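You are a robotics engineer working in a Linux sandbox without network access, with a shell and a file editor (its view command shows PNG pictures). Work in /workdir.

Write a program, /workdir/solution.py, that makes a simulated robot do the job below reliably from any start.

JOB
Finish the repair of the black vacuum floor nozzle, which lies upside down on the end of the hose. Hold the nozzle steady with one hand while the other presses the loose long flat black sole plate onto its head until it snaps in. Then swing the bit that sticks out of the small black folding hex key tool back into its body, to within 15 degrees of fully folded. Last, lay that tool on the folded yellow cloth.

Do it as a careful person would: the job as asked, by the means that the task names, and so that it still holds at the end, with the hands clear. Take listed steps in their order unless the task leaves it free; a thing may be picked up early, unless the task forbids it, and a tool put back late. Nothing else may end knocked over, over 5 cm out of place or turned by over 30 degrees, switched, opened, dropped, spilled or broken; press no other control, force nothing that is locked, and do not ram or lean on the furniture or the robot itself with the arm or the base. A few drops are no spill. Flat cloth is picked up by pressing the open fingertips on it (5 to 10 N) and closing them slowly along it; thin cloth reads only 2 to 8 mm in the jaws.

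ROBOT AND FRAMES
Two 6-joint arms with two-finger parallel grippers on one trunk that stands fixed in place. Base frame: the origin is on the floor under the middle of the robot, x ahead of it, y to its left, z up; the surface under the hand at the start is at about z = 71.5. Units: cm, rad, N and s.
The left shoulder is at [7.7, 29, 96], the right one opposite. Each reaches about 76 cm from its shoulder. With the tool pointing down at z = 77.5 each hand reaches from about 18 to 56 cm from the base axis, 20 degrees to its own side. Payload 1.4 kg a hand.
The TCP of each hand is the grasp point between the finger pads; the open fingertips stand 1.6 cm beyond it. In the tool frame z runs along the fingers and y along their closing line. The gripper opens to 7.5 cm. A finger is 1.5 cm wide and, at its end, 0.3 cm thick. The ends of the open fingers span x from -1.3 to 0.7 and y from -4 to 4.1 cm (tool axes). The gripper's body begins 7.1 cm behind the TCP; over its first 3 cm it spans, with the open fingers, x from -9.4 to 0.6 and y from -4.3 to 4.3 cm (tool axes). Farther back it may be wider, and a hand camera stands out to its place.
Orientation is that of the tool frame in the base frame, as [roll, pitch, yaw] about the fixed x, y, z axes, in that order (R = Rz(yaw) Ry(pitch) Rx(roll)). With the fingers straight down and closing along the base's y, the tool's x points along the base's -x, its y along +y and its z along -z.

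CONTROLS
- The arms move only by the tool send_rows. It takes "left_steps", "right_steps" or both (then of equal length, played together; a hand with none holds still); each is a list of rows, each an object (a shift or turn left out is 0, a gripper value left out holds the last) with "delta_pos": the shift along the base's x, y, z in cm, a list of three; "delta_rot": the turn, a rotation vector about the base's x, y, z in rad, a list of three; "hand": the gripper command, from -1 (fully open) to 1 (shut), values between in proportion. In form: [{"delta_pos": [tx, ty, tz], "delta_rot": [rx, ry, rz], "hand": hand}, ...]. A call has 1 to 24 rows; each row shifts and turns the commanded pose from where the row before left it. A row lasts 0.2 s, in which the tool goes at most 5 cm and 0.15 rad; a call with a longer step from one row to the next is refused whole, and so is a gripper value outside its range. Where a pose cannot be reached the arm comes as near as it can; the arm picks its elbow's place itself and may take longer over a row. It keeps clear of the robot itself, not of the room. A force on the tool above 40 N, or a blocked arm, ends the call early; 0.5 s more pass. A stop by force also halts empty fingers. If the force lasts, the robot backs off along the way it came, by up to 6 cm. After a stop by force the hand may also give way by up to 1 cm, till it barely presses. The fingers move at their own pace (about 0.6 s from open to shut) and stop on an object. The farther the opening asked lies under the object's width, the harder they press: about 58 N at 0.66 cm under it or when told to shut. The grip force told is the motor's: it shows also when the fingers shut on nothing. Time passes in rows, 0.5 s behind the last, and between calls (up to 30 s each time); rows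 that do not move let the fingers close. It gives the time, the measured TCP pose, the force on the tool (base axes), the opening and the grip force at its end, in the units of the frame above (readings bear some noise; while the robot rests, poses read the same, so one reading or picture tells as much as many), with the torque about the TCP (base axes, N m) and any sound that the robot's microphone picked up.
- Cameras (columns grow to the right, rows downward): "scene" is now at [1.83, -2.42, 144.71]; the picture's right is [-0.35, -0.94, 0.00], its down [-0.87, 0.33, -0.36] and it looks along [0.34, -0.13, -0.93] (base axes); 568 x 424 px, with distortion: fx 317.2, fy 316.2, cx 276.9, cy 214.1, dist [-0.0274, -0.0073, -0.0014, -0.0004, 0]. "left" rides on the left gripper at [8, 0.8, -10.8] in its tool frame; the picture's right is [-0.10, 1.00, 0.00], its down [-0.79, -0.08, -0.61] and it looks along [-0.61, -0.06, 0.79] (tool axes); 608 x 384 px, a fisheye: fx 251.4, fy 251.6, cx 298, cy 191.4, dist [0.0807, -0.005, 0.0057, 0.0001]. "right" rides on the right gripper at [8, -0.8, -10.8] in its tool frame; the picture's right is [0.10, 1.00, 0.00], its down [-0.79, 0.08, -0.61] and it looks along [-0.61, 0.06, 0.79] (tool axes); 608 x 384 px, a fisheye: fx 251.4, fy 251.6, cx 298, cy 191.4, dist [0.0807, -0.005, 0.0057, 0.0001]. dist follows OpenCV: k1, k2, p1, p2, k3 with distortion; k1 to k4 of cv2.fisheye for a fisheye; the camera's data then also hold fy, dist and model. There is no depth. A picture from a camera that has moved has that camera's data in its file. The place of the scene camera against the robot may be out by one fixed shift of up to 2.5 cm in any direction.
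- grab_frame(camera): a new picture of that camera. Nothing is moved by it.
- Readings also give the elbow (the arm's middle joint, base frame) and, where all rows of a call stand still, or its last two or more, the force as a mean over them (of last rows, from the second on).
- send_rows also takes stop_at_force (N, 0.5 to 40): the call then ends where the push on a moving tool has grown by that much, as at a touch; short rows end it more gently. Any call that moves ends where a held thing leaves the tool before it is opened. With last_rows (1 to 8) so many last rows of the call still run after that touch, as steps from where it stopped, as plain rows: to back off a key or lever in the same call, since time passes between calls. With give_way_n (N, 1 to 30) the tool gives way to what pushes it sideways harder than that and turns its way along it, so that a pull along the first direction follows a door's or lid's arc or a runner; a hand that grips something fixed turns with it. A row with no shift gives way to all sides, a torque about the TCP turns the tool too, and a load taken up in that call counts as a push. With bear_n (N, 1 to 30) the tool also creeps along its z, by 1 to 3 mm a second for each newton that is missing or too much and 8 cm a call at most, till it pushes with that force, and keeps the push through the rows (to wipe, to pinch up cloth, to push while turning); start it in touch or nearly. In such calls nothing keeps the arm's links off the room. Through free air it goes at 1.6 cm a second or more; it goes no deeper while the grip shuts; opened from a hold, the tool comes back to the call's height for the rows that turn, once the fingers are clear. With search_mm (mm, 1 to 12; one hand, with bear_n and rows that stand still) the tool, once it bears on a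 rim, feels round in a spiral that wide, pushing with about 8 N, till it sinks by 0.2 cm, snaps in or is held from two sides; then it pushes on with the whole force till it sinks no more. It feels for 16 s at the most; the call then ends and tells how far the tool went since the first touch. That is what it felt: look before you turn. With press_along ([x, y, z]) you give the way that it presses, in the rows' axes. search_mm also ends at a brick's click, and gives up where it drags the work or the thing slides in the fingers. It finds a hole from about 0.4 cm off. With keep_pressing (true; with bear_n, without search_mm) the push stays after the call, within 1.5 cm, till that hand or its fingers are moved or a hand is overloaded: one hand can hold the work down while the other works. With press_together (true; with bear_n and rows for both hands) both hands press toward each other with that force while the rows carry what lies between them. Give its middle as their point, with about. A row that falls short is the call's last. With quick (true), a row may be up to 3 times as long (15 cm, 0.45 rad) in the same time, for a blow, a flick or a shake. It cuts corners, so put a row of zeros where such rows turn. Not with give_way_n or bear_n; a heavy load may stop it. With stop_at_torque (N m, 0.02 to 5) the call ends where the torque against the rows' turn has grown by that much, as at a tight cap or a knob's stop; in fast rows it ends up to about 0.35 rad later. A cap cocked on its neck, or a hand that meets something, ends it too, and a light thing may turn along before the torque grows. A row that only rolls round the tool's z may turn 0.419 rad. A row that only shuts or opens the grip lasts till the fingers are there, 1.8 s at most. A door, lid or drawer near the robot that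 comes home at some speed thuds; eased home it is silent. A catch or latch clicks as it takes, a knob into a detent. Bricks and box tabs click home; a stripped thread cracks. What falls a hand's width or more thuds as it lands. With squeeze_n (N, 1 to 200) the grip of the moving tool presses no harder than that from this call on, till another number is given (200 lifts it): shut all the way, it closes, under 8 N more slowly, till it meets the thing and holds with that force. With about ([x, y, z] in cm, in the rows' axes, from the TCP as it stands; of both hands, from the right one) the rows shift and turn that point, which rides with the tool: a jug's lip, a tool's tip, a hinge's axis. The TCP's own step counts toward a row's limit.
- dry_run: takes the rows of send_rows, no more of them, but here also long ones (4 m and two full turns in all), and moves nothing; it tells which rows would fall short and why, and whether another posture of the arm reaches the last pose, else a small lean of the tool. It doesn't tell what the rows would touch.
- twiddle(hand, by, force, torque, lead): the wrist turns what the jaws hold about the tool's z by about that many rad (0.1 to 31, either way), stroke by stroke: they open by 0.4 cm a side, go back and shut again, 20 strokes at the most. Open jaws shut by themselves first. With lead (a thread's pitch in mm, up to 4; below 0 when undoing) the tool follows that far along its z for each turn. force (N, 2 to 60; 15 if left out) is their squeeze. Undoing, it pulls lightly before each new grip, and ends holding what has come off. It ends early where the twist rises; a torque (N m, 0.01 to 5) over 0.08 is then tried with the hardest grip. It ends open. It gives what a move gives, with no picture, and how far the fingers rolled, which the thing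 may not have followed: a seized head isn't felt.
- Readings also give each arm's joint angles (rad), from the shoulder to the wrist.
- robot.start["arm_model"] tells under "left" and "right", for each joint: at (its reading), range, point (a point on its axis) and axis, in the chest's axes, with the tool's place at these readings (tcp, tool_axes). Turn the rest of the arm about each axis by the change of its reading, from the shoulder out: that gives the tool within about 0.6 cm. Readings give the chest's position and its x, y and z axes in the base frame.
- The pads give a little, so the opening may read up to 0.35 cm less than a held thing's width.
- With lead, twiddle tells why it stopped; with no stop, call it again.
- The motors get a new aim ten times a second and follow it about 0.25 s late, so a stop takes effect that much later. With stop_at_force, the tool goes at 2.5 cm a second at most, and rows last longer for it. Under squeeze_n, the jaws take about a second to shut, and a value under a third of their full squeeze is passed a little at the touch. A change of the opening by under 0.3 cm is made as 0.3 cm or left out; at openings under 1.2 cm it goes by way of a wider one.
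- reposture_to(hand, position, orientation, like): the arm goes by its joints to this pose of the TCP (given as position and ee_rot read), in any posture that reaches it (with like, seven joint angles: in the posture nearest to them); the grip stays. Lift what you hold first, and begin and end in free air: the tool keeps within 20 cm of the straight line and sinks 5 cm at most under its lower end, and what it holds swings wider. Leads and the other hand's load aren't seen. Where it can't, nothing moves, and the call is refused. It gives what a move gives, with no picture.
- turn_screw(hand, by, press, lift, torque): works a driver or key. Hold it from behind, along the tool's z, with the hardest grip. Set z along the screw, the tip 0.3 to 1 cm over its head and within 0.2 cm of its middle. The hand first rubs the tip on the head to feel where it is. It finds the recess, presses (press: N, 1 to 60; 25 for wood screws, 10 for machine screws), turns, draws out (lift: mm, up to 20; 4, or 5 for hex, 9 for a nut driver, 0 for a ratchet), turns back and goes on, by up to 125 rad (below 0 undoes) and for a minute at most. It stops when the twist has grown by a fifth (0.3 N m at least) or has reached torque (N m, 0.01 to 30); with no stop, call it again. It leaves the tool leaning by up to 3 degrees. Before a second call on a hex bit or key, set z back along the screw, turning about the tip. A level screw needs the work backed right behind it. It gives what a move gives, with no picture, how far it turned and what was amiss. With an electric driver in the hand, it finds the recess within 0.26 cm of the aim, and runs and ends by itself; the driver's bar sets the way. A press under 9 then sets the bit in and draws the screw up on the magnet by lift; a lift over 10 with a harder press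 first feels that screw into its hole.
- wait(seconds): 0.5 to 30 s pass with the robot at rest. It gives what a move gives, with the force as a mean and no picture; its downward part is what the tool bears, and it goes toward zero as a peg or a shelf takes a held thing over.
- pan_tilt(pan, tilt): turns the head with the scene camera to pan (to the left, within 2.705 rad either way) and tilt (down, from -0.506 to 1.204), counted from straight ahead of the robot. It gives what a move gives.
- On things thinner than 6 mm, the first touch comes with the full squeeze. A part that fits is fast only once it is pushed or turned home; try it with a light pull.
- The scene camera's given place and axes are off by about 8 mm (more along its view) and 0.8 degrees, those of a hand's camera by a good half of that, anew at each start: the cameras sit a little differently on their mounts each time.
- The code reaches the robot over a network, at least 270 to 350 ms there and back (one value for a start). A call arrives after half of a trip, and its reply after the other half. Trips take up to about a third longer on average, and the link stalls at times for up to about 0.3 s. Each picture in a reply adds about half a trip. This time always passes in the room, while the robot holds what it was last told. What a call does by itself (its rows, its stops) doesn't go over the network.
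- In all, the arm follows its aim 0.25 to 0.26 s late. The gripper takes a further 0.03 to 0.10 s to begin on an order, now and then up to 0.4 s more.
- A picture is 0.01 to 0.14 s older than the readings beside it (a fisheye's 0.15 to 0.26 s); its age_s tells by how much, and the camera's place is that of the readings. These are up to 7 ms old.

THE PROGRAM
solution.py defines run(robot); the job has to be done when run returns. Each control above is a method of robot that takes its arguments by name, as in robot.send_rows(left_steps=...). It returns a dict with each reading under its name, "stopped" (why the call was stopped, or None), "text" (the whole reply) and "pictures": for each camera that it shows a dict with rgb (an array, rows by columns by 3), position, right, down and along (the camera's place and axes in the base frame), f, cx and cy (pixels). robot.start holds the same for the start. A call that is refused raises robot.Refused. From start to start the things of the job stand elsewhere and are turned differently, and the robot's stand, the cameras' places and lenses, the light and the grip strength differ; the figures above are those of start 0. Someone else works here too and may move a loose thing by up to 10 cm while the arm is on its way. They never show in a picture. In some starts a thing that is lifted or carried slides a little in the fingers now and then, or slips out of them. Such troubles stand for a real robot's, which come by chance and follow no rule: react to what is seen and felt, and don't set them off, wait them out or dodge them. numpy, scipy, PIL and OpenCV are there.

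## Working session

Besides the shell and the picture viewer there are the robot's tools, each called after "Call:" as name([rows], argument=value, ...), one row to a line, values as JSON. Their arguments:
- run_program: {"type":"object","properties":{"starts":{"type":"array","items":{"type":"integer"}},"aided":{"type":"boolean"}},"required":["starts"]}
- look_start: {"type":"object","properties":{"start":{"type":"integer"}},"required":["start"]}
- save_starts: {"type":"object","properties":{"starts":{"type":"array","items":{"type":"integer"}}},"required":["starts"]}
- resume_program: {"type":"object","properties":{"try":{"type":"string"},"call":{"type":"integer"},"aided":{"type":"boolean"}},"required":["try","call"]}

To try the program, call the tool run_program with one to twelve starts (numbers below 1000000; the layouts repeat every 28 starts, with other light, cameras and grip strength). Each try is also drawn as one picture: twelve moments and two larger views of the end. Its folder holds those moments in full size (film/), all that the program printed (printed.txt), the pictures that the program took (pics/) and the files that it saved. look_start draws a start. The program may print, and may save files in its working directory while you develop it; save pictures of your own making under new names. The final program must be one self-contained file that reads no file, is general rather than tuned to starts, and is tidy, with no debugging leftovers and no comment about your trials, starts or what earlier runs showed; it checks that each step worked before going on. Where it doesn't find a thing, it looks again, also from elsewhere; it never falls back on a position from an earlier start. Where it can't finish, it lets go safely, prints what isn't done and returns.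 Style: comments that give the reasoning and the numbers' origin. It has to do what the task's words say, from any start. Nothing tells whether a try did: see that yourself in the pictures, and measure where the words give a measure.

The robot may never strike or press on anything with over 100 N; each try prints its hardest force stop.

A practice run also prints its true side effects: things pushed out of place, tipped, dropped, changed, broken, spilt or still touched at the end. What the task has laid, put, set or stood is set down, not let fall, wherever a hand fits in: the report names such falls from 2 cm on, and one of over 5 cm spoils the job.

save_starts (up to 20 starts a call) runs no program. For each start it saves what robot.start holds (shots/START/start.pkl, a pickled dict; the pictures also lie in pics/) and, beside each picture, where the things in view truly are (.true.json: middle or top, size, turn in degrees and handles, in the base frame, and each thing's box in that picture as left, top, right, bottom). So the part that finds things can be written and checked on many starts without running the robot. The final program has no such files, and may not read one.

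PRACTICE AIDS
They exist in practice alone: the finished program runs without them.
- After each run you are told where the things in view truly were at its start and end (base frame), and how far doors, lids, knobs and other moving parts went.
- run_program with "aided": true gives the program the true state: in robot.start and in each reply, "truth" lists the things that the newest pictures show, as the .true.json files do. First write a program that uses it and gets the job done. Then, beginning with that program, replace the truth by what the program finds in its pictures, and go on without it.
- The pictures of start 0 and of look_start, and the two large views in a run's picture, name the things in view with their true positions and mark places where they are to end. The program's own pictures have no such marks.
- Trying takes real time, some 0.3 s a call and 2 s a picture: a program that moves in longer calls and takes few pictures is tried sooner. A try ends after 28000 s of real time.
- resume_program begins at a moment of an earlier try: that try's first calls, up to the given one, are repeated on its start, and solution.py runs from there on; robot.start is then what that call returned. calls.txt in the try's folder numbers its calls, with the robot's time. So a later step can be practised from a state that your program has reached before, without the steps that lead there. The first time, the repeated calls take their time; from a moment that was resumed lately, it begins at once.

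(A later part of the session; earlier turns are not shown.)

```bash
cd /workdir && cat dev/letin.py; python3 dev/letin.py 060; python3 dev/letin.py 058; python3 dev/letin.py 041
```

```text
exec(open('/workdir/dev/vt.py').read())
def relp(o):
    p=tru(o,'nozzle sole plate') if 'truth' in o else None; h=tru(o,'nozzle head') if 'truth' in o else None
    if p and h and 'axis' in h:
        H=lying(*h['centre'][:2],74.1,heading_of(h['axis'])); return H.local(np.array(p['centre'])-(0,0,.5)),p['tilt']
R=[]
for d in sorted(glob.glob('/workdir/runs/0[2-9]*')):
    run=d.split('/')[-1]
    if run[:3]<sys.argv[1]: continue
    try: L=load(run)
    except Exception: continue
    for i,(tag,c,k,o) in enumerate(L):
        if tag.startswith(('open<let_in','open<place_plate','open<reseat')) and L[i-1][3].get('left_width',9)<5.7 and 'left_steps' in k:
            a,b=relp(L[i-1][3]),relp(L[i+1][3])
            first=not any('reseat' in x[0] for x in L[max(0,i-45):i])
            if a and b: R.append((a,b,first,run))
for a,b,f,run in sorted(R,key=lambda r:r[0][0][1]): print(a[0],a[1],'->',b[0],b[1],'first' if f else 'RE',run)
[-0.06 -0.08  0.6 ] 0 -> [0. 0. 0.] 0 first 060_start5023
[-0.42 -0.07  0.4 ] 1 -> [-0.36  0.01 -0.2 ] 0 RE 060_start5007
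[-0.2  -0.04  0.7 ] 1 -> [-0.22  0.06  0.  ] 0 first 060_start5012
[-0.14 -0.03  0.8 ] 4 -> [0.05 0.08 0.  ] 0 RE 060_start5019
[-0.08  0.06  0.6 ] 1 -> [0. 0. 0.] 0 first 060_start4010
[-0.31  0.07  0.8 ] 3 -> [-0.31  0.07 -0.2 ] 0 RE 060_start5019
[0.06 0.08 0.4 ] 2 -> [-0.03  0.14  0.  ] 0 first 060_start5026
[0.06 0.08 0.6 ] 0 -> [0. 0. 0.] 0 first 060_start5004
[-0.3   0.09  0.5 ] 1 -> [-0.3   0.09 -0.2 ] 0 first 060_start5007
[0.19 0.11 1.1 ] 2 -> [-1.25  0.12 -0.2 ] 0 first 060_start5001
[0.03 0.22 0.5 ] 1 -> [0. 0. 0.] 0 first 060_start5016
[0.09 0.3  0.5 ] 0 -> [ 1.    0.04 -0.2 ] 0 RE 060_start5007
[0.   0.36 0.8 ] 1 -> [0.08 0.3  0.3 ] 4 first 060_start10
[0.15 0.39 0.5 ] 0 -> [0.23 0.33 0.2 ] 7 RE 060_start5007
[0.32 0.51 0.4 ] 1 -> [0.23 0.56 0.2 ] 7 RE 060_start5019
[0.11 0.53 0.5 ] 0 -> [0.11 0.53 0.2 ] 7 RE 060_start5012
[-0.22  0.54  0.6 ] 3 -> [-0.58  0.06 -0.1 ] 1 RE 060_start5007
[-0.1   0.56  0.4 ] 1 -> [-0.24  0.53  0.2 ] 7 RE 060_start10
[-0.08 -0.31  0.5 ] 5 -> [-0.14 -0.39  0.2 ] 7 RE 058_start4001
[ 0.19 -0.25  0.7 ] 0 -> [ 0.19 -0.25  0.2 ] 7 first 058_start4003
[ 0.25 -0.17  0.5 ] 0 -> [ 0.25 -0.17  0.2 ] 7 first 058_start4001
[-0.05 -0.08  0.2 ] 0 -> [0.05 0.08 0.  ] 0 RE 058_start4003
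[-0.06 -0.08  0.5 ] 1 -> [0.06 0.08 0.  ] 0 first 058_start4010
[-0.06 -0.08  0.6 ] 0 -> [0. 0. 0.] 0 first 060_start5023
[-0.42 -0.07  0.4 ] 1 -> [-0.36  0.01 -0.2 ] 0 RE 060_start5007
[ 0.08 -0.06  0.9 ] 8 -> [0. 0. 0.] 0 RE 058_start4001
[-0.2  -0.04  0.7 ] 1 -> [-0.22  0.06  0.  ] 0 first 060_start5012
[-0.14 -0.03  0.8 ] 4 -> [0.05 0.08 0.  ] 0 RE 060_start5019
[ 0.22 -0.03  0.7 ] 0 -> [0.14 0.03 0.  ] 0 first 058_start4013
[0.  0.  0.7] 0 -> [0. 0. 0.] 0 first 058_start4017
[0.14 0.03 0.6 ] 1 -> [-0.08  0.06  0.  ] 0 first 058_start4022
[0.14 0.03 0.5 ] 0 -> [0.06 0.08 0.  ] 0 first 058_start4006
[-0.08  0.06  0.6 ] 1 -> [0. 0. 0.] 0 first 060_start4010
[-0.31  0.07  0.8 ] 3 -> [-0.31  0.07 -0.2 ] 0 RE 060_start5019
[0.06 0.08 0.4 ] 2 -> [-0.03  0.14  0.  ] 0 first 060_start5026
[0.06 0.08 0.6 ] 0 -> [0. 0. 0.] 0 first 060_start5004
[0.06 0.08 0.5 ] 1 -> [-0.03  0.14  0.  ] 0 first 058_start4020
[-0.3   0.09  0.5 ] 1 -> [-0.3   0.09 -0.2 ] 0 first 060_start5007
[0.19 0.11 1.1 ] 2 -> [-1.25  0.12 -0.2 ] 0 first 060_start5001
[0.03 0.22 0.5 ] 1 -> [0. 0. 0.] 0 first 060_start5016
[0.09 0.3  0.5 ] 0 -> [ 1.    0.04 -0.2 ] 0 RE 060_start5007
[0.   0.36 0.8 ] 1 -> [0.08 0.3  0.3 ] 4 first 060_start10
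[0.15 0.39 0.5 ] 0 -> [0.23 0.33 0.2 ] 7 RE 060_start5007
[0.32 0.51 0.4 ] 1 -> [0.23 0.56 0.2 ] 7 RE 060_start5019
[0.11 0.53 0.5 ] 0 -> [0.11 0.53 0.2 ] 7 RE 060_start5012
[-0.22  0.54  0.6 ] 3 -> [-0.58  0.06 -0.1 ] 1 RE 060_start5007
[-0.1   0.56  0.4 ] 1 -> [-0.24  0.53  0.2 ] 7 RE 060_start10
[ 0.28 -0.31  0.6 ] 0 -> [ 0.33 -0.22  0.2 ] 7 first 041_start15
[-0.08 -0.31  0.5 ] 5 -> [-0.14 -0.39  0.2 ] 7 RE 058_start4001
[ 0.19 -0.25  0.7 ] 0 -> [ 0.19 -0.25  0.2 ] 7 first 058_start4003
[ 0.33 -0.22  0.7 ] 1 -> [0. 0. 0.] 0 first 041_start3001
[ 0.25 -0.17  0.5 ] 0 -> [ 0.25 -0.17  0.2 ] 7 first 058_start4001
[-0.05 -0.08  0.2 ] 0 -> [0.05 0.08 0.  ] 0 RE 058_start4003
[-0.06 -0.08  0.5 ] 1 -> [0.06 0.08 0.  ] 0 first 058_start4010
[-0.06 -0.08  0.6 ] 0 -> [0. 0. 0.] 0 first 060_start5023
[-0.42 -0.07  0.4 ] 1 -> [-0.36  0.01 -0.2 ] 0 RE 060_start5007
[ 0.08 -0.06  0.6 ] 0 -> [0.06 0.08 0.  ] 0 first 041_start25
[ 0.08 -0.06  0.9 ] 7 -> [0. 0. 0.] 1 RE 041_start15
[ 0.08 -0.06  0.9 ] 8 -> [0. 0. 0.] 0 RE 058_start4001
[-0.2  -0.04  0.7 ] 1 -> [-0.22  0.06  0.  ] 0 first 060_start5012
[-0.14 -0.03  0.8 ] 4 -> [0.05 0.08 0.  ] 0 RE 060_start5019
[ 0.22 -0.03  0.7 ] 0 -> [0.14 0.03 0.  ] 0 first 058_start4013
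[-0.14 -0.03  0.4 ] 3 -> [-0.19 -0.11  0.  ] 0 first 041_start3002
[0.  0.  0.7] 0 -> [0. 0. 0.] 0 first 058_start4017
[0.14 0.03 0.8 ] 1 -> [0. 0. 0.] 0 first 041_start2013
[0.14 0.03 0.6 ] 1 -> [-0.08  0.06  0.  ] 0 first 058_start4022
[0.14 0.03 0.5 ] 0 -> [0.06 0.08 0.  ] 0 first 058_start4006
[-0.08  0.05  0.5 ] 0 -> [0.05 0.08 0.  ] 0 first 044_start3003
[-0.08  0.06  0.6 ] 1 -> [0. 0. 0.] 0 first 060_start4010
[-0.08  0.06  0.7 ] 0 -> [0.06 0.08 0.  ] 0 first 048_start25
[-0.31  0.07  0.8 ] 3 -> [-0.31  0.07 -0.2 ] 0 RE 060_start5019
[0.06 0.08 0.4 ] 2 -> [-0.03  0.14  0.  ] 0 first 060_start5026
[0.06 0.08 0.6 ] 0 -> [0. 0. 0.] 0 first 060_start5004
[0.06 0.08 0.4 ] 1 -> [-0.08  0.06  0.  ] 0 first 041_start20
[0.06 0.08 0.5 ] 1 -> [-0.03  0.14  0.  ] 0 first 058_start4020
[-0.3   0.09  0.5 ] 1 -> [-0.3   0.09 -0.2 ] 0 first 060_start5007
[-0.02  0.1   0.8 ] 1 -> [-0.02  0.1   0.  ] 0 first 041_start3004
[0.19 0.11 1.1 ] 2 -> [-1.25  0.12 -0.2 ] 0 first 060_start5001
[0.03 0.22 0.5 ] 1 -> [0. 0. 0.] 0 first 060_start5016
[-0.19  0.25  0.6 ] 2 -> [-0.03  0.14  0.  ] 0 first 041_start3003
[-0.09  0.27  0.7 ] 1 -> [0. 0. 0.] 0 first 048_start13
[0.09 0.3  0.5 ] 0 -> [ 1.    0.04 -0.2 ] 0 RE 060_start5007
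[0.   0.36 0.8 ] 1 -> [0.08 0.3  0.3 ] 4 first 060_start10
[0.15 0.39 0.5 ] 0 -> [0.23 0.33 0.2 ] 7 RE 060_start5007
[0.32 0.51 0.4 ] 1 -> [0.23 0.56 0.2 ] 7 RE 060_start5019
[0.11 0.53 0.5 ] 0 -> [0.11 0.53 0.2 ] 7 RE 060_start5012
[-0.22  0.54  0.6 ] 3 -> [-0.58  0.06 -0.1 ] 1 RE 060_start5007
[-0.1   0.56  0.4 ] 1 -> [-0.24  0.53  0.2 ] 7 RE 060_start10
```

```bash
cd /workdir && cat dev/spy.py; cat dev/rows.py; ls runs | tail -30
```

```text
# ================= development only
import pickle, time, inspect, traceback, builtins
np.set_printoptions(precision=2, suppress=True, linewidth=200)
LOG=[]; TRUTH={}; NOTES=[]; OUT=[]; SEEN={}
class Spy:
    def __init__(s,r):
        s._r=r; s.Refused=r.Refused; s.start=r.start; LOG.append(('start','start',{},r.start)); s.see(r.start)
    def see(s,o):
        t=o.get('truth')
        if isinstance(t,dict): t=t.get('things')
        for x in t or []: TRUTH[x['name']]=x; SEEN[x['name']]=len(LOG)
    def __getattr__(s,n):
        f=getattr(s._r,n)
        def g(**k):
            fr=sys._getframe(1); names=[]
            while fr and len(names)<2:
                if fr.f_code.co_name not in('call','look','send','follow','go','g'): names.append(fr.f_code.co_name)
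                fr=fr.f_back
            o=f(**k); q=dict(o)
            if n!='grab_frame': q.pop('pictures',None)
            LOG.append(('<'.join(names),n,k,q)); s.see(o)
            if o.get('heard') or o.get('stopped'): print(len(LOG)-1,'!!',names,o.get('heard'),o.get('stopped'))
            return o
        return g
import sys
NAMES={'nozzle':('nozzle head',1.3,79),'sole plate':('nozzle sole plate',-0.5,79),'hex key tool':('folding hex key tool',0,90),'cloth':('folded cleaning cloth',1,0)}
def true_pose(k):
    n,dz,dy=NAMES[k]; x=TRUTH.get(n)
    if not x: return None
    hd=heading_of(x['axis']) if 'axis' in x else x['yaw']+dy
    return lying(*x['centre'][:2],x['centre'][2]+dz,hd)
def note(tag,s,k):
    NOTES.append((len(LOG),tag,k,tuple(s.pose),s.twist,s.score))
    t=true_pose(k); e=''
    if t: e='err %s %.1f'%(t.local(s.pose.p),wrapped(s.pose.heading-t.heading,180))
    print(len(LOG)-1,tag,k,'%.2f'%s.score,s.pose.p,'%.1f'%s.pose.heading,'tw',np.degrees(Rotation.from_matrix(s.pose.R.T@s.twist@s.pose.R).as_rotvec()).round(1),e)
def rel(tag):
    h,p=true_pose('nozzle'),true_pose('sole plate')
    if h and p: print(len(LOG)-1,tag,'TRUE plate in head',h.local(p.p),'%.1f'%wrapped(p.heading-h.heading,180))
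def print(*a,**k): OUT.append(' '.join(str(x) for x in a))
def bit(tag):
    b=TRUTH.get('fold-out cross-head bit'); t=TRUTH.get('folding hex key tool')
    if t: print(len(LOG)-1,tag,'TRUE bit',b and b['now'],(t['centre'],t['yaw'],t['tilt']))
_run=run
def run(robot):
    try: (globals().get('dev_run') or _run)(Spy(robot))
    except Exception: print(traceback.format_exc())
    pickle.dump(LOG,open('log.pkl','wb')); pickle.dump(NOTES,open('notes.pkl','wb')); open('out.txt','w').write('\n'.join(OUT)+'\n')
    builtins.print('\n'.join(x for x in OUT if x.startswith(('Done','Not done','snapping','folding','laying','parking','Trace'))))
"""python3 dev/rows.py RUN from to side"""
exec(open('/workdir/dev/vt.py').read())
L=load(sys.argv[1]); s=sys.argv[4]
for i in range(int(sys.argv[2]),int(sys.argv[3])):
    tag,n,k,o=L[i]
    if n!='send_rows' or s+'_steps' not in k: print(i,tag,n); continue
    rows=k[s+'_steps']; p=tru(o,'nozzle sole plate') if 'truth' in o else None; h=tru(o,'nozzle head') if 'truth' in o else None
    rel=''
    if p and h:
        H=lying(*h['centre'][:2],74.1,heading_of(h['axis']) if 'axis' in h else h['yaw']+79); rel=(H.local(np.array(p['centre'])-(0,0,.5)),p['tilt'],'hand',H.local(o[s+'_position']))
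    print(i,tag[:22],np.sum([r.get('delta_pos',[0,0,0]) for r in rows],0),'F',np.array(o[s+'_force']),o[s+'_width'],*rel,[l[-60:] for l in o['text'].splitlines() if 'out of reach' in l] or '')
053_start9
054_start9
055_start9
056_start9
057_start9
058_start4001
058_start4003
058_start4006
058_start4010
058_start4013
058_start4017
058_start4020
058_start4022
059_start0
059_start12
059_start16
059_start2
059_start21
059_start5
060_start10
060_start4010
060_start5001
060_start5004
060_start5007
060_start5012
060_start5016
060_start5019
060_start5023
060_start5026
061_start10
```

```bash
cd /workdir && cat runs/061_start10/out.txt | cut -c1-220; cat dev/ed.py; cat dev/mk2.sh dev/final.sh
```

```text
===== band
5 top nozzle 0.84 [53.83  6.35 74.05] -54.9 tw [-0.5  1.7  0. ] err [ 0.5  -0.06 -0.05] 1.1
5 top TRUE plate in head [-0.44  0.06 -0.2 ] -0.0
   marks [-0.5   1.15] 0.91 [-12.1  -0.3] 0.84
   offset [-0.35 -0.1 ] 0.1
17 landed TRUE plate in head [-0.44  0.06 -0.2 ] -0.0
     tilt 0 width 3.4 hand [-6.36 -0.79  2.56] [ 3.  -1.1  8.2]
19 shut TRUE plate in head [-0.42 -0.08 -0.2 ] -0.0
     tilt 0 width 1.84 hand [-6.35 -0.83  2.51] [ 2.5 -0.7  7.7]
23 lifted TRUE plate in head [-1.72 -0.05  0.4 ] -0.0
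     tilt 2 width 1.84 hand [-7.51 -1.02  3.55] [ 2.3  0.1 -4.3]
25 down TRUE plate in head [-0.83  0.2  -0.2 ] -0.0
     tilt 0 width 1.84 hand [-6.63 -0.66  2.63] [-0.1  0.6  4. ]
===== rear+groove
33 top nozzle 0.75 [53.6   6.4  74.05] -55.0 tw [0.2 2.  0. ] err [ 0.34 -0.22 -0.05] 0.9
33 top TRUE plate in head [-0.89  0.12 -0.2 ] 1.0
   marks [-0.75  1.2 ] 0.91 [-12.3   -0.35] 0.87
   offset [-0.55 -0.05] 0.6
44 landed TRUE plate in head [-0.89  0.12 -0.2 ] 1.0
     tilt 0 width 4.22 hand [-6.84 -1.37  2.08] [-6.7  1.8  6.9]
46 shut TRUE plate in head [-0.92 -0.11 -0.2 ] -0.0
     tilt 0 width 3.44 hand [-6.85 -1.44  2.15] [-3.4  0.9  7.4]
50 lifted TRUE plate in head [-0.86 -0.02 -0.2 ] -0.0
     tilt 1 width 3.42 hand [-7.17 -1.4   2.66] [-0.2 -0.4 -7.7]
52 down TRUE plate in head [-0.92 -0.11 -0.1 ] -0.0
     tilt 1 width 3.42 hand [-6.84 -1.3   2.34] [-2.7  0.6  2.8]
===== hole
60 top nozzle 0.73 [53.81  6.27 74.16] -55.2 tw [-0.4  1.8  0.1] err [ 0.58 -0.26 -0.04] 0.8
60 top TRUE plate in head [-0.92 -0.11 -0.2 ] -0.0
   marks [-1.1   1.05] 0.91 [-12.65  -0.35] 0.85
   offset [-0.9 -0.2] -0.1
72 landed TRUE plate in head [-0.91 -0.11 -0.2 ] 0.5
     tilt 1 width 4.22 hand [-2.71 -1.43  2.13] [-1.   0.2  3.7]
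74 shut TRUE plate in head [-1.   -0.06 -0.2 ] 0.5
     tilt 1 width 3.44 hand [-2.75 -1.45  2.16] [-5.2  1.8  4. ]
78 lifted TRUE plate in head [-1.   -0.05 -0.2 ] -0.0
     tilt 1 width 3.44 hand [-3.07 -1.2   3.23] [-5.9  2.2 -7.9]
80 down TRUE plate in head [-0.94  0.03 -0.1 ] 0.5
     tilt 1 width 3.44 hand [-2.85 -1.39  2.56] [-0.3  1.8 -1.1]
===== band mid
88 top nozzle 0.78 [53.9   6.54 74.23] -55.1 tw [-0.2  1.7  0. ] err [ 0.5  -0.09  0.03] 1.3
88 top TRUE plate in head [-1.   -0.06 -0.2 ] 0.5
   marks [-1.2  1.1] 0.92 [-12.65  -0.35] 0.82
   offset [-0.9  -0.15] 0.1
100 landed TRUE plate in head [-1.   -0.06 -0.2 ] 0.5
     tilt 1 width 3.44 hand [-2.42 -0.91  2.09] [-3.8  3.1  4.3]
102 shut TRUE plate in head [-1.08 -0.   -0.2 ] -0.5
     tilt 0 width 1.84 hand [-2.58 -1.04  2.07] [-2.5  1.5  3.7]
106 lifted TRUE plate in head [-2.44 -0.42  1.1 ] 0.5
     tilt 4 width 1.84 hand [-3.89 -1.43  3.66] [ 0.3  1.2 -1.9]
108 down TRUE plate in head [-0.67  0.44  0.9 ] 0.5
     tilt 1 width 1.84 hand [-2.2  -0.66  3.23] [-3.   2.3  0.4]
===== edges
116 top nozzle 0.84 [53.75  6.65 74.14] -55.0 tw [-0.3  2.1  0. ] err [ 0.3  -0.01  0.04] 1.5
116 top TRUE plate in head [-0.58  0.39  0.2 ] 0.5
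   marks [-0.15  1.45] 0.89 [-12.05  -0.  ] 0.9
   offset [-0.3  0.2] 0.1
126 landed TRUE plate in head [-0.58  0.39  0.2 ] 0.5
     tilt 7 width 6.02 hand [-6.33  0.12  2.32] [-0.4 -0.7  6.5]
128 shut TRUE plate in head [-0.58  0.39  0.2 ] 0.5
     tilt 7 width 5.48 hand [-6.32  0.22  2.29] [-4.5  2.5  7.6]
132 lifted TRUE plate in head [-1.83 -0.23  1.  ] 0.5
     tilt 5 width 5.48 hand [-7.49 -0.26  3.51] [-0.9  0.9 -2.5]
134 down TRUE plate in head [-0.75  0.5   0.3 ] 0.5
     tilt 6 width 5.48 hand [-6.4   0.34  2.48] [-1.5  0.2  2.3]
===== edges -3
142 top nozzle 0.83 [53.58  6.56 74.08] -55.2 tw [-0.1  2.4  0.1] err [ 0.27 -0.21 -0.02] 1.3
142 top TRUE plate in head [-0.67  0.44  0.2 ] 0.5
   marks [-0.15  1.45] 0.89 [-12.05  -0.  ] 0.91
   offset [-0.3  0.2] 0.1
150 landed TRUE plate in head [-0.72  0.36  0.2 ] 0.5
     tilt 7 width 6.16 hand [-6.34  0.16  2.81] [-2.4  0.3  8.9]
152 shut TRUE plate in head [-0.72  0.   -0.2 ] -0.0
     tilt 0 width 4.18 hand [-6.27  0.6   2.14] [-4.3  2.2  6.5]
156 lifted TRUE plate in head [-1.91 -0.16  0.6 ] -0.0
     tilt 3 width 4.18 hand [-7.45  0.3   3.35] [ 4.5 -1.9 -4. ]
158 down TRUE plate in head [-1.03  0.09 -0.1 ] -0.0
     tilt 1 width 4.18 hand [-6.53  0.61  2.28] [-1.   1.5  2. ]
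def sub(path,a,b,n=1):
    s=open(path).read(); assert s.count(a)>=1,(path,a); open(path,'w').write(s.replace(a,b,n))
def between(path,a,b,new):
    s=open(path).read(); i=s.index(a); j=s.index(b,i) if b else len(s); open(path,'w').write(s[:i]+new+s[j:])
B,A,S,V,F,P,T,C,R=['/workdir/src/'+x+'.py' for x in '10_base 20_arm 30_shapes 40_vision 50_find 60_plate 70_tool 80_cloth 90_run'.split()]
#!/bin/bash
cd /workdir; cat src/*.py "$@" > solution.py
#!/bin/bash
cd /workdir; cat src/*.py | grep -v '#D$' > solution.py; python3 -c "import ast;ast.parse(open('solution.py').read())"; wc -l solution.py
```

```bash
cd /workdir && grep -n "!!" runs/060_start4010/out.txt runs/060_start5016/out.txt; grep -n "folding the bit" -B12 runs/060_start4010/out.txt | cut -c1-200 | head -80; grep -n "folding the bit" -B12 runs/060_start5016/out.txt | cut -c1-200 | head -60
```

```text
runs/060_start4010/out.txt:21:91 !! ['press_plate', 'fit_plate'] snap stopped in row 4 (left hand): the force on the tool passed its limit at 40 N (the readings are from after the stop); the commanded pose is now the measured one
runs/060_start4010/out.txt:43:171 !! ['rise', 'lead_over_tip'] None stopped in row 3 (right hand): the held thing left the tool; the commanded pose is now the measured one
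runs/060_start5016/out.txt:20:90 !! ['press_plate', 'fit_plate'] snap None
runs/060_start5016/out.txt:35:139 !! ['open', 'set_down'] None stopped in row 1 (right hand): the force on the tool passed its limit at 40 N (the readings are from after the stop); the commanded pose is now the measured one
32-   felt [ 0.57 -0.08 -0.23] [-3.1 -0.6  5.6]
33-   hold 0.71 0.16
34-   hold 0.58 0.15
35-138 setdown TRUE bit 178.6 ([50.1, -12.5, 72.8], -165.0, 6)
36-145 tool hex key tool 0.87 [ 50.42 -11.91  72.89] 107.0 tw [-0.2  3.4  3.9] err [-0.4   0.43  0.29] 3.0
37-   bit [-0.01  0.86] (np.True_, np.True_) False
38-   spot [ 50.42 -12.91  72.89] -73 -94 [ 5.72 15.72  3.74 47.6 ] 0
39-156 near hex key tool 0.70 [ 49.91 -11.95  72.86] -73.5 tw [-1.1 -4.6  4. ] err [-0.48 -0.08  0.26] 2.5
40-   felt [-0.08 -0.24 -0.07] [-6.1 -2.5  5.9]
41-   hold 0.89 0.12
42-   hold 0.86 0.11
43-171 !! ['rise', 'lead_over_tip'] None stopped in row 3 (right hand): the held thing left the tool; the commanded pose is now the measured one
44:folding the bit: stopped in row 3 (right hand): the held thing left the tool; the commanded pose is now the measured one
24-   marks [-0.25  1.25] 0.9 [-11.8  -0.2] 0.86
25-   offset [-0.05 -0.  ] 0.1
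26-109 scene hex key tool 0.80 [ 55.27 -17.59  72.37] 149.8 tw [ 0.  0. -0.] err [-0.92 -0.35 -0.23] 1.8
27-115 tool hex key tool 0.85 [ 54.73 -17.27  72.14] 146.1 tw [-1.1  2.4 -0.8] err [-0.3  -0.34 -0.46] -1.9
28-   bit [0.64 0.01] (np.True_, np.True_) False
29-   spot [ 47.73 -10.27  72.14] -73 -98 [ 5.55 14.74  3.29 46.15] 0
30-122 near hex key tool 0.80 [ 54.56 -17.46  72.54] 145.7 tw [-0.5  3.2 -0.7] err [-0.25 -0.09 -0.06] -2.3
31-   felt [0.37 0.22 0.02] [-0.8 -0.2  7. ]
32-   hold 0.41 0.1
33-   hold 0.46 0.08
34-138 setdown TRUE bit 177.9 ([47.8, -9.4, 72.7], -160.0, 6)
35-139 !! ['open', 'set_down'] None stopped in row 1 (right hand): the force on the tool passed its limit at 40 N (the readings are from after the stop); the commanded pose is now the measured one
36:folding the bit: stopped in row 1 (right hand): the force on the tool passed its limit at 40 N (the readings are from after the stop); the commanded pose is now the measured one
```

```bash
cd /workdir && cat dev/calls.py; python3 dev/calls.py 060_start5016 128 143 right "folding hex key tool" | cut -c1-260; python3 dev/rows.py 060_start4010 84 96 left; python3 dev/calls.py 060_start4010 128 141 right "folding hex key tool" | cut -c1-260
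```

```text
"""python3 dev/calls.py RUN from to side [thing ...]"""
exec(open('/workdir/dev/vt.py').read())
L=load(sys.argv[1]); side=sys.argv[4]
for i in range(int(sys.argv[2]),int(sys.argv[3])):
    tag,n,k,o=L[i]
    if side+'_position' not in o: continue
    R=Rotation.from_euler('xyz',o[side+'_ee_rot']).as_matrix()
    ts=[(tru(o,x) or {}) for x in sys.argv[5:]] if 'truth' in o else []
    print(i,tag[:28],np.array(o[side+'_position']),'z',R[:,2],'F',np.array(o[side+'_force']),o[side+'_width'],*[(t.get('centre'),t.get('yaw'),t.get('tilt',t.get('now'))) for t in ts if t])
129 rise<carry_tool [ 52.25 -17.92  73.54] z [ 0.14 -0.18 -0.97] F [ 1.2  0.3 -4.1] 4.05 ([52.3, -17.8, 72.9], 58.0, 5)
130 rise<carry_tool [ 52.46 -17.9   77.83] z [ 0.15 -0.17 -0.97] F [ 3.7  0.8 -5. ] 4.05 ([52.5, -17.8, 77.2], 58.0, 4)
132 travel<carry_tool [ 47.4  -10.74  78.28] z [-0.17  0.33 -0.93] F [-2.4 -1.6 -1.9] 4.07 ([47.4, -10.0, 77.4], -161.0, 6)
133 travel<carry_tool [ 47.41 -10.73  78.31] z [-0.17  0.33 -0.93] F [ 2.8  0.8 -3.7] 4.07 ([47.4, -10.0, 77.4], -161.0, 6)
135 settle<poise [ 48.02 -10.15  75.3 ] z [-0.13  0.35 -0.93] F [0.6 0.2 0.6] 4.07 ([48.1, -9.5, 74.5], -161.0, 6)
136 settle<poise [ 47.45 -10.35  73.75] z [-0.16  0.35 -0.92] F [-4.2 -1.   0.7] 4.07 ([47.5, -9.6, 72.9], -160.0, 6)
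137 settle<poise [ 47.79 -10.12  73.87] z [-0.15  0.35 -0.92] F [-1.4 -1.2 -1.3] 4.07 ([47.8, -9.5, 73.0], -160.0, 6)
138 set_down<fold_bit [ 47.75 -10.17  73.49] z [-0.16  0.35 -0.93] F [-1.  -0.3  5.4] 4.07 ([47.8, -9.4, 72.7], -160.0, 6)
139 open<set_down [ 47.65 -10.25  73.26] z [-0.16  0.35 -0.92] F [1.2 0.6 1.3] 5.96 ([47.8, -9.3, 72.6], -160.0, 0)
140 rise<park [ 47.17 -10.52  81.84] z [-0.18  0.34 -0.92] F [ 0.7 -0.7 -2.1] 5.96 ([47.8, -9.4, 72.6], -160.0, 1)
141 rise<park [ 47.24 -10.51  82.56] z [-0.18  0.34 -0.92] F [ 0.2 -0.9 -3. ] 5.96 ([47.8, -9.4, 72.6], -160.0, 1)
142 retake_aim<park [ 47.01 -10.58  82.6 ] z [-0.19  0.34 -0.92] F [ 0.6  0.4 -0.6] 5.96 ([47.8, -9.4, 72.6], -160.0, 1)
84 shut<press_plate [0 0 0] F [0.2 0.6 0.1] 0.0 [0. 0. 0.] 0 hand [-7.54 -0.22  5.44] 
85 travel<press_plate [ 3.95 -6.48 -0.1 ] F [ 8.6 -3.4 -0.2] 0.0 [0. 0. 0.] 0 hand [-0.08 -0.44  5.79] 
86 settle<poise [-0.19 -0.13 -2.46] F [-7.9  2.7  0.9] 0.0 [0. 0. 0.] 0 hand [-0.08 -0.68  2.95] 
87 settle<poise [0.01 0.01 0.38] F [ 2.5 -1.1 -0.9] 0.0 [0. 0. 0.] 0 hand [-0.1  -0.67  3.01] 
88 settle<poise [ 0.01 -0.02  0.32] F [-3.4  1.2 -1.2] 0.0 [0. 0. 0.] 0 hand [-0.29 -0.78  3.05] 
89 settle<poise [ 0.21 -0.11  0.28] F [ 1.8 -1.4 -0.4] 0.0 [0. 0. 0.] 0 hand [-0.03 -0.7   3.3 ] 
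90 press_plate<fit_plate [-7.47  4.29 -9.96] F [-3.2  1.3 19.5] 0.0 [ 0.   0.  -0.1] 1 hand [-0.81 -1.14  2.33] 
91 press_plate<fit_plate [0 0 0] F [ 5.2 -1.1  2.2] 0.0 [ 0.06  0.08 -0.1 ] 0 hand [-0.05 -0.74  2.83] 
92 press_plate<fit_plate [ 0.1  -0.17  0.33] F [0.7 0.  0.1] 0.0 [ 0.06  0.08 -0.1 ] 0 hand [-0.53 -1.09  3.08] 
93 rise<press_plate [0.  0.  3.2] F [-1.2  0.1 -2.1] 0.0 [ 0.06  0.08 -0.1 ] 0 hand [-1.07 -1.3   4.58] 
94 rise<press_plate [0.  0.  1.7] F [-0.2  0.6 -2.1] 0.0 [ 0.06  0.08 -0.1 ] 0 hand [-1.01 -1.3   6.14] 
95 retake_aim<press_plate reposture_to
128 shut<grasp_tool [ 56.4  -18.67  73.37] z [ 0.3   0.11 -0.95] F [0.1 0.1 6. ] 4.06 ([56.9, -19.0, 72.6], 107.0, 1)
130 rise<carry_tool [ 54.59 -19.06  73.89] z [ 0.23  0.09 -0.97] F [ 5.2  1.1 -3.2] 4.06 ([54.9, -19.4, 72.9], 107.0, 3)
131 rise<carry_tool [ 54.39 -19.05  77.54] z [ 0.23  0.09 -0.97] F [ 0.2  0.3 -3.7] 4.06 ([54.7, -19.4, 76.6], 107.0, 4)
133 travel<carry_tool [ 49.68 -12.97  78.04] z [-0.1   0.34 -0.93] F [ 1.   0.4 -3.5] 4.06 ([49.9, -12.9, 77.2], -166.0, 6)
135 settle<poise [ 50.73 -12.38  75.74] z [-0.05  0.37 -0.93] F [-1.1 -0.8 -0.5] 4.06 ([50.9, -12.3, 75.0], -165.0, 5)
136 settle<poise [ 49.84 -12.53  74.17] z [-0.09  0.36 -0.93] F [-4.4 -0.9 -0.4] 4.06 ([50.1, -12.5, 73.4], -165.0, 6)
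137 settle<poise [ 50.1  -12.46  74.14] z [-0.08  0.36 -0.93] F [ 1.1 -0.7 -0.8] 4.06 ([50.3, -12.4, 73.3], -165.0, 6)
138 set_down<fold_bit [ 49.9  -12.58  73.44] z [-0.1   0.36 -0.93] F [2.9 0.9 4.2] 4.06 ([50.1, -12.5, 72.8], -165.0, 6)
139 open<set_down [ 49.91 -12.62  73.53] z [-0.1   0.36 -0.93] F [-0.4  0.1  0.1] 5.95 ([50.2, -12.3, 72.6], -165.0, 1)
140 rise<set_down [ 49.09 -12.84  76.05] z [-0.12  0.35 -0.93] F [ 4.4  1.  -3. ] 5.95 ([50.1, -12.4, 72.6], -166.0, 1)
```

```bash
cd /workdir && ls runs/060_start5001; grep -rhoE "limit at [0-9]+ N" runs/0[3-6]*/out.txt | sort | uniq -c; python3 dev/calls.py 060_start5001 100 330 right "folded cleaning cloth" | awk '{print}' | cut -c1-200 | awk 'NR%4==0' | tail -60
```

```text
calls.txt
film
film.png
log.pkl
notes.pkl
out.txt
pics
printed.txt
solution.py
     13 limit at 40 N
103 shut<grip_plate [46.04 -3.1  74.17] z [ 0.53  0.19 -0.83] F [-0.3 -1.2  1.9] 3.64 ([43.1, -27.6, 72.5], -135.0, 0)
107 settle<let_in [46.04 -3.1  74.17] z [ 0.53  0.19 -0.83] F [-1.2 -0.3  0.9] 3.64 ([43.1, -27.6, 72.5], -135.0, 0)
111 travel<park [46.06 -3.13 74.19] z [ 0.53  0.19 -0.83] F [-0.6 -1.2  1. ] 3.64 ([43.1, -27.6, 72.5], -135.0, 0)
115 rise<park [45.71 -3.33 82.67] z [ 0.52  0.18 -0.84] F [-0.1 -0.1 -1.6] 4.63 ([43.1, -27.6, 72.5], -135.0, 0)
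120 scan<survey [ 28.22 -42.36  96.01] z [ 0.   -0.01 -1.  ] F [ 3.3 -1.4  0.9] 4.63 ([43.1, -27.6, 72.5], -135.0, 0)
126 scan<survey [ 28.19 -42.33  95.99] z [ 0.   -0.01 -1.  ] F [ 2.9 -0.6  0.3] 4.63 ([43.1, -27.6, 72.5], -135.0, 0)
132 scan<survey [ 28.16 -42.32  95.98] z [ 0.   -0.01 -1.  ] F [ 2.9 -1.5  0.4] 4.63 ([43.1, -27.6, 72.5], -135.0, 0)
140 travel<hold_nozzle [45.39 -3.39 79.3 ] z [ 0.54  0.22 -0.81] F [3.1 1.8 0.4] 7.5 ([43.1, -27.6, 72.5], -135.0, 0)
144 shut<hold_nozzle [45.69 -3.29 74.25] z [ 0.56  0.22 -0.8 ] F [0.7 0.5 1. ] 3.66 ([43.1, -27.6, 72.5], -135.0, 0)
151 travel<plate_offset [45.69 -3.3  74.25] z [ 0.56  0.22 -0.8 ] F [1.  0.7 0.7] 3.66 ([43.1, -27.6, 72.5], -135.0, 0)
157 settle<poise [45.69 -3.3  74.25] z [ 0.56  0.22 -0.8 ] F [1.  1.6 0.7] 3.66 ([43.1, -27.6, 72.5], -135.0, 0)
161 settle<poise [45.7  -3.3  74.25] z [ 0.56  0.22 -0.8 ] F [0.9 0.7 1.6] 3.66 ([43.1, -27.6, 72.5], -135.0, 0)
165 rise<put_back [45.69 -3.31 74.24] z [ 0.56  0.22 -0.8 ] F [ 0.6 -1.   1.8] 3.64 ([43.1, -27.6, 72.5], -135.0, 0)
169 put_back<reseat_plate [45.68 -3.29 74.24] z [ 0.56  0.22 -0.8 ] F [1.2 0.6 0.1] 3.64 ([43.1, -27.6, 72.5], -135.0, 0)
173 rise<reseat_plate [45.7  -3.29 74.24] z [ 0.57  0.22 -0.79] F [ 0.1 -0.5  1.8] 3.64 ([43.1, -27.6, 72.5], -135.0, 0)
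180 travel<press_plate [45.71 -3.3  74.25] z [ 0.57  0.22 -0.79] F [0.4 0.7 1.2] 3.64 ([43.1, -27.6, 72.5], -135.0, 0)
184 rise<press_plate [45.71 -3.29 74.24] z [ 0.57  0.22 -0.79] F [-3.2 -2.4  1.6] 3.64 ([43.1, -27.6, 72.5], -135.0, 0)
189 travel<plate_offset [45.71 -3.29 74.24] z [ 0.56  0.22 -0.8 ] F [-2.8 -1.8  0.6] 3.64 ([43.1, -27.6, 72.5], -135.0, 0)
194 retake_aim<park [45.69 -3.33 74.23] z [ 0.56  0.22 -0.8 ] F [-2.9 -2.   0.7] 7.5 ([43.1, -27.6, 72.5], -135.0, 0)
198 retake_aim<park [45.17 -3.78 82.59] z [ 0.54  0.2  -0.82] F [ 0.1  0.  -1.2] 7.5 ([43.1, -27.6, 72.5], -135.0, 0)
204 retake_aim<park [ 42.61 -10.22  95.47] z [ 0.25  0.   -0.97] F [-3.1 -0.9 -2.3] 7.5 ([43.1, -27.6, 72.5], -135.0, 0)
210 travel<look_at_tool [ 53.62 -20.1   83.64] z [ 0.38  0.12 -0.92] F [-4.9 -2.   0.8] 6.01 ([43.1, -27.6, 72.5], -135.0, 0)
221 settle<poise [ 55.72 -21.22  74.43] z [ 0.33 -0.08 -0.94] F [-0.2  0.5  1.4] 6.01 ([43.1, -27.6, 72.5], -135.0, 0)
225 shut<grasp_tool [ 55.23 -21.53  73.36] z [ 0.31 -0.1  -0.95] F [-1.5 -0.3  6.1] 4.06 ([43.1, -27.6, 72.5], -135.0, 0)
231 put_back<park [ 54.31 -21.63  74.64] z [ 0.28 -0.09 -0.96] F [-5.5  0.1 11.3] 4.02 ([42.7, -27.9, 72.5], -135.0, 0)
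235 retake_aim<park [ 53.83 -21.66  82.55] z [ 0.25 -0.1  -0.96] F [-2.  -0.3 -1.8] 5.03 ([42.7, -27.9, 72.5], -135.0, 0)
241 retake_aim<park [ 42.51 -10.22  95.3 ] z [ 0.25  0.   -0.97] F [-4.1 -2.7 -2.7] 5.03 ([42.7, -27.9, 72.5], -135.0, 0)
247 travel<look_at_tool [ 51.57 -20.97  83.46] z [ 0.35  0.11 -0.93] F [-4.1 -0.7 -0.2] 6.01 ([42.7, -27.9, 72.5], -135.0, 0)
258 settle<poise [ 53.92 -21.98  74.63] z [ 0.32 -0.09 -0.94] F [-2.  -1.4  1.8] 6.01 ([42.7, -27.9, 72.5], -135.0, 0)
263 rise<carry_tool [ 51.52 -22.58  77.4 ] z [ 0.24 -0.11 -0.96] F [ 0.1 -0.5 -3.7] 4.05 ([41.4, -28.9, 72.5], -134.0, 0)
268 rise<park [ 51.94 -22.41  82.58] z [ 0.25 -0.1  -0.96] F [-0.6  0.5 -1.9] 5.05 ([41.4, -28.9, 72.5], -134.0, 0)
273 travel<survey [ 42.71 -10.14  95.1 ] z [ 0.25  0.01 -0.97] F [-4.5 -2.3 -1.1] 5.05 ([41.4, -28.9, 72.5], -134.0, 0)
279 open<look_at_tool [ 28.26 -42.07  95.98] z [-0. -0. -1.] F [ 1.9 -0.4 -0.4] 5.96 ([41.4, -28.9, 72.5], -134.0, 0)
291 settle<grasp_tool [ 52.2  -22.63  76.13] z [ 0.32 -0.09 -0.94] F [-1.  -0.2  1.7] 5.96 ([41.4, -28.9, 72.5], -134.0, 0)
296 rise<carry_tool [ 50.03 -23.26  74.85] z [ 0.24 -0.11 -0.97] F [ 0.4 -0.1 -3. ] 4.06 ([40.2, -29.7, 72.5], -132.0, 0)
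302 settle<poise [ 48.97 -15.66  74.73] z [-0.07  0.37 -0.93] F [-0.1 -0.2  4.1] 4.05 ([40.2, -29.7, 72.5], -132.0, 0)
306 settle<poise [ 48.99 -15.68  74.61] z [-0.07  0.37 -0.93] F [-5.6 -1.3  7. ] 4.05 ([40.2, -29.7, 72.5], -132.0, 0)
310 rise<set_down [ 47.09 -15.77  78.2 ] z [-0.14  0.37 -0.92] F [-0.3 -0.5 -2.9] 6.04 ([40.2, -29.7, 72.5], -132.0, 0)
326 settle<grasp_tool [ 47.77 -14.73  76.26] z [ 0.09 -0.47 -0.88] F [2.5 0.6 0.6] 6.04 ([40.2, -29.7, 72.5], -132.0, 0)
```

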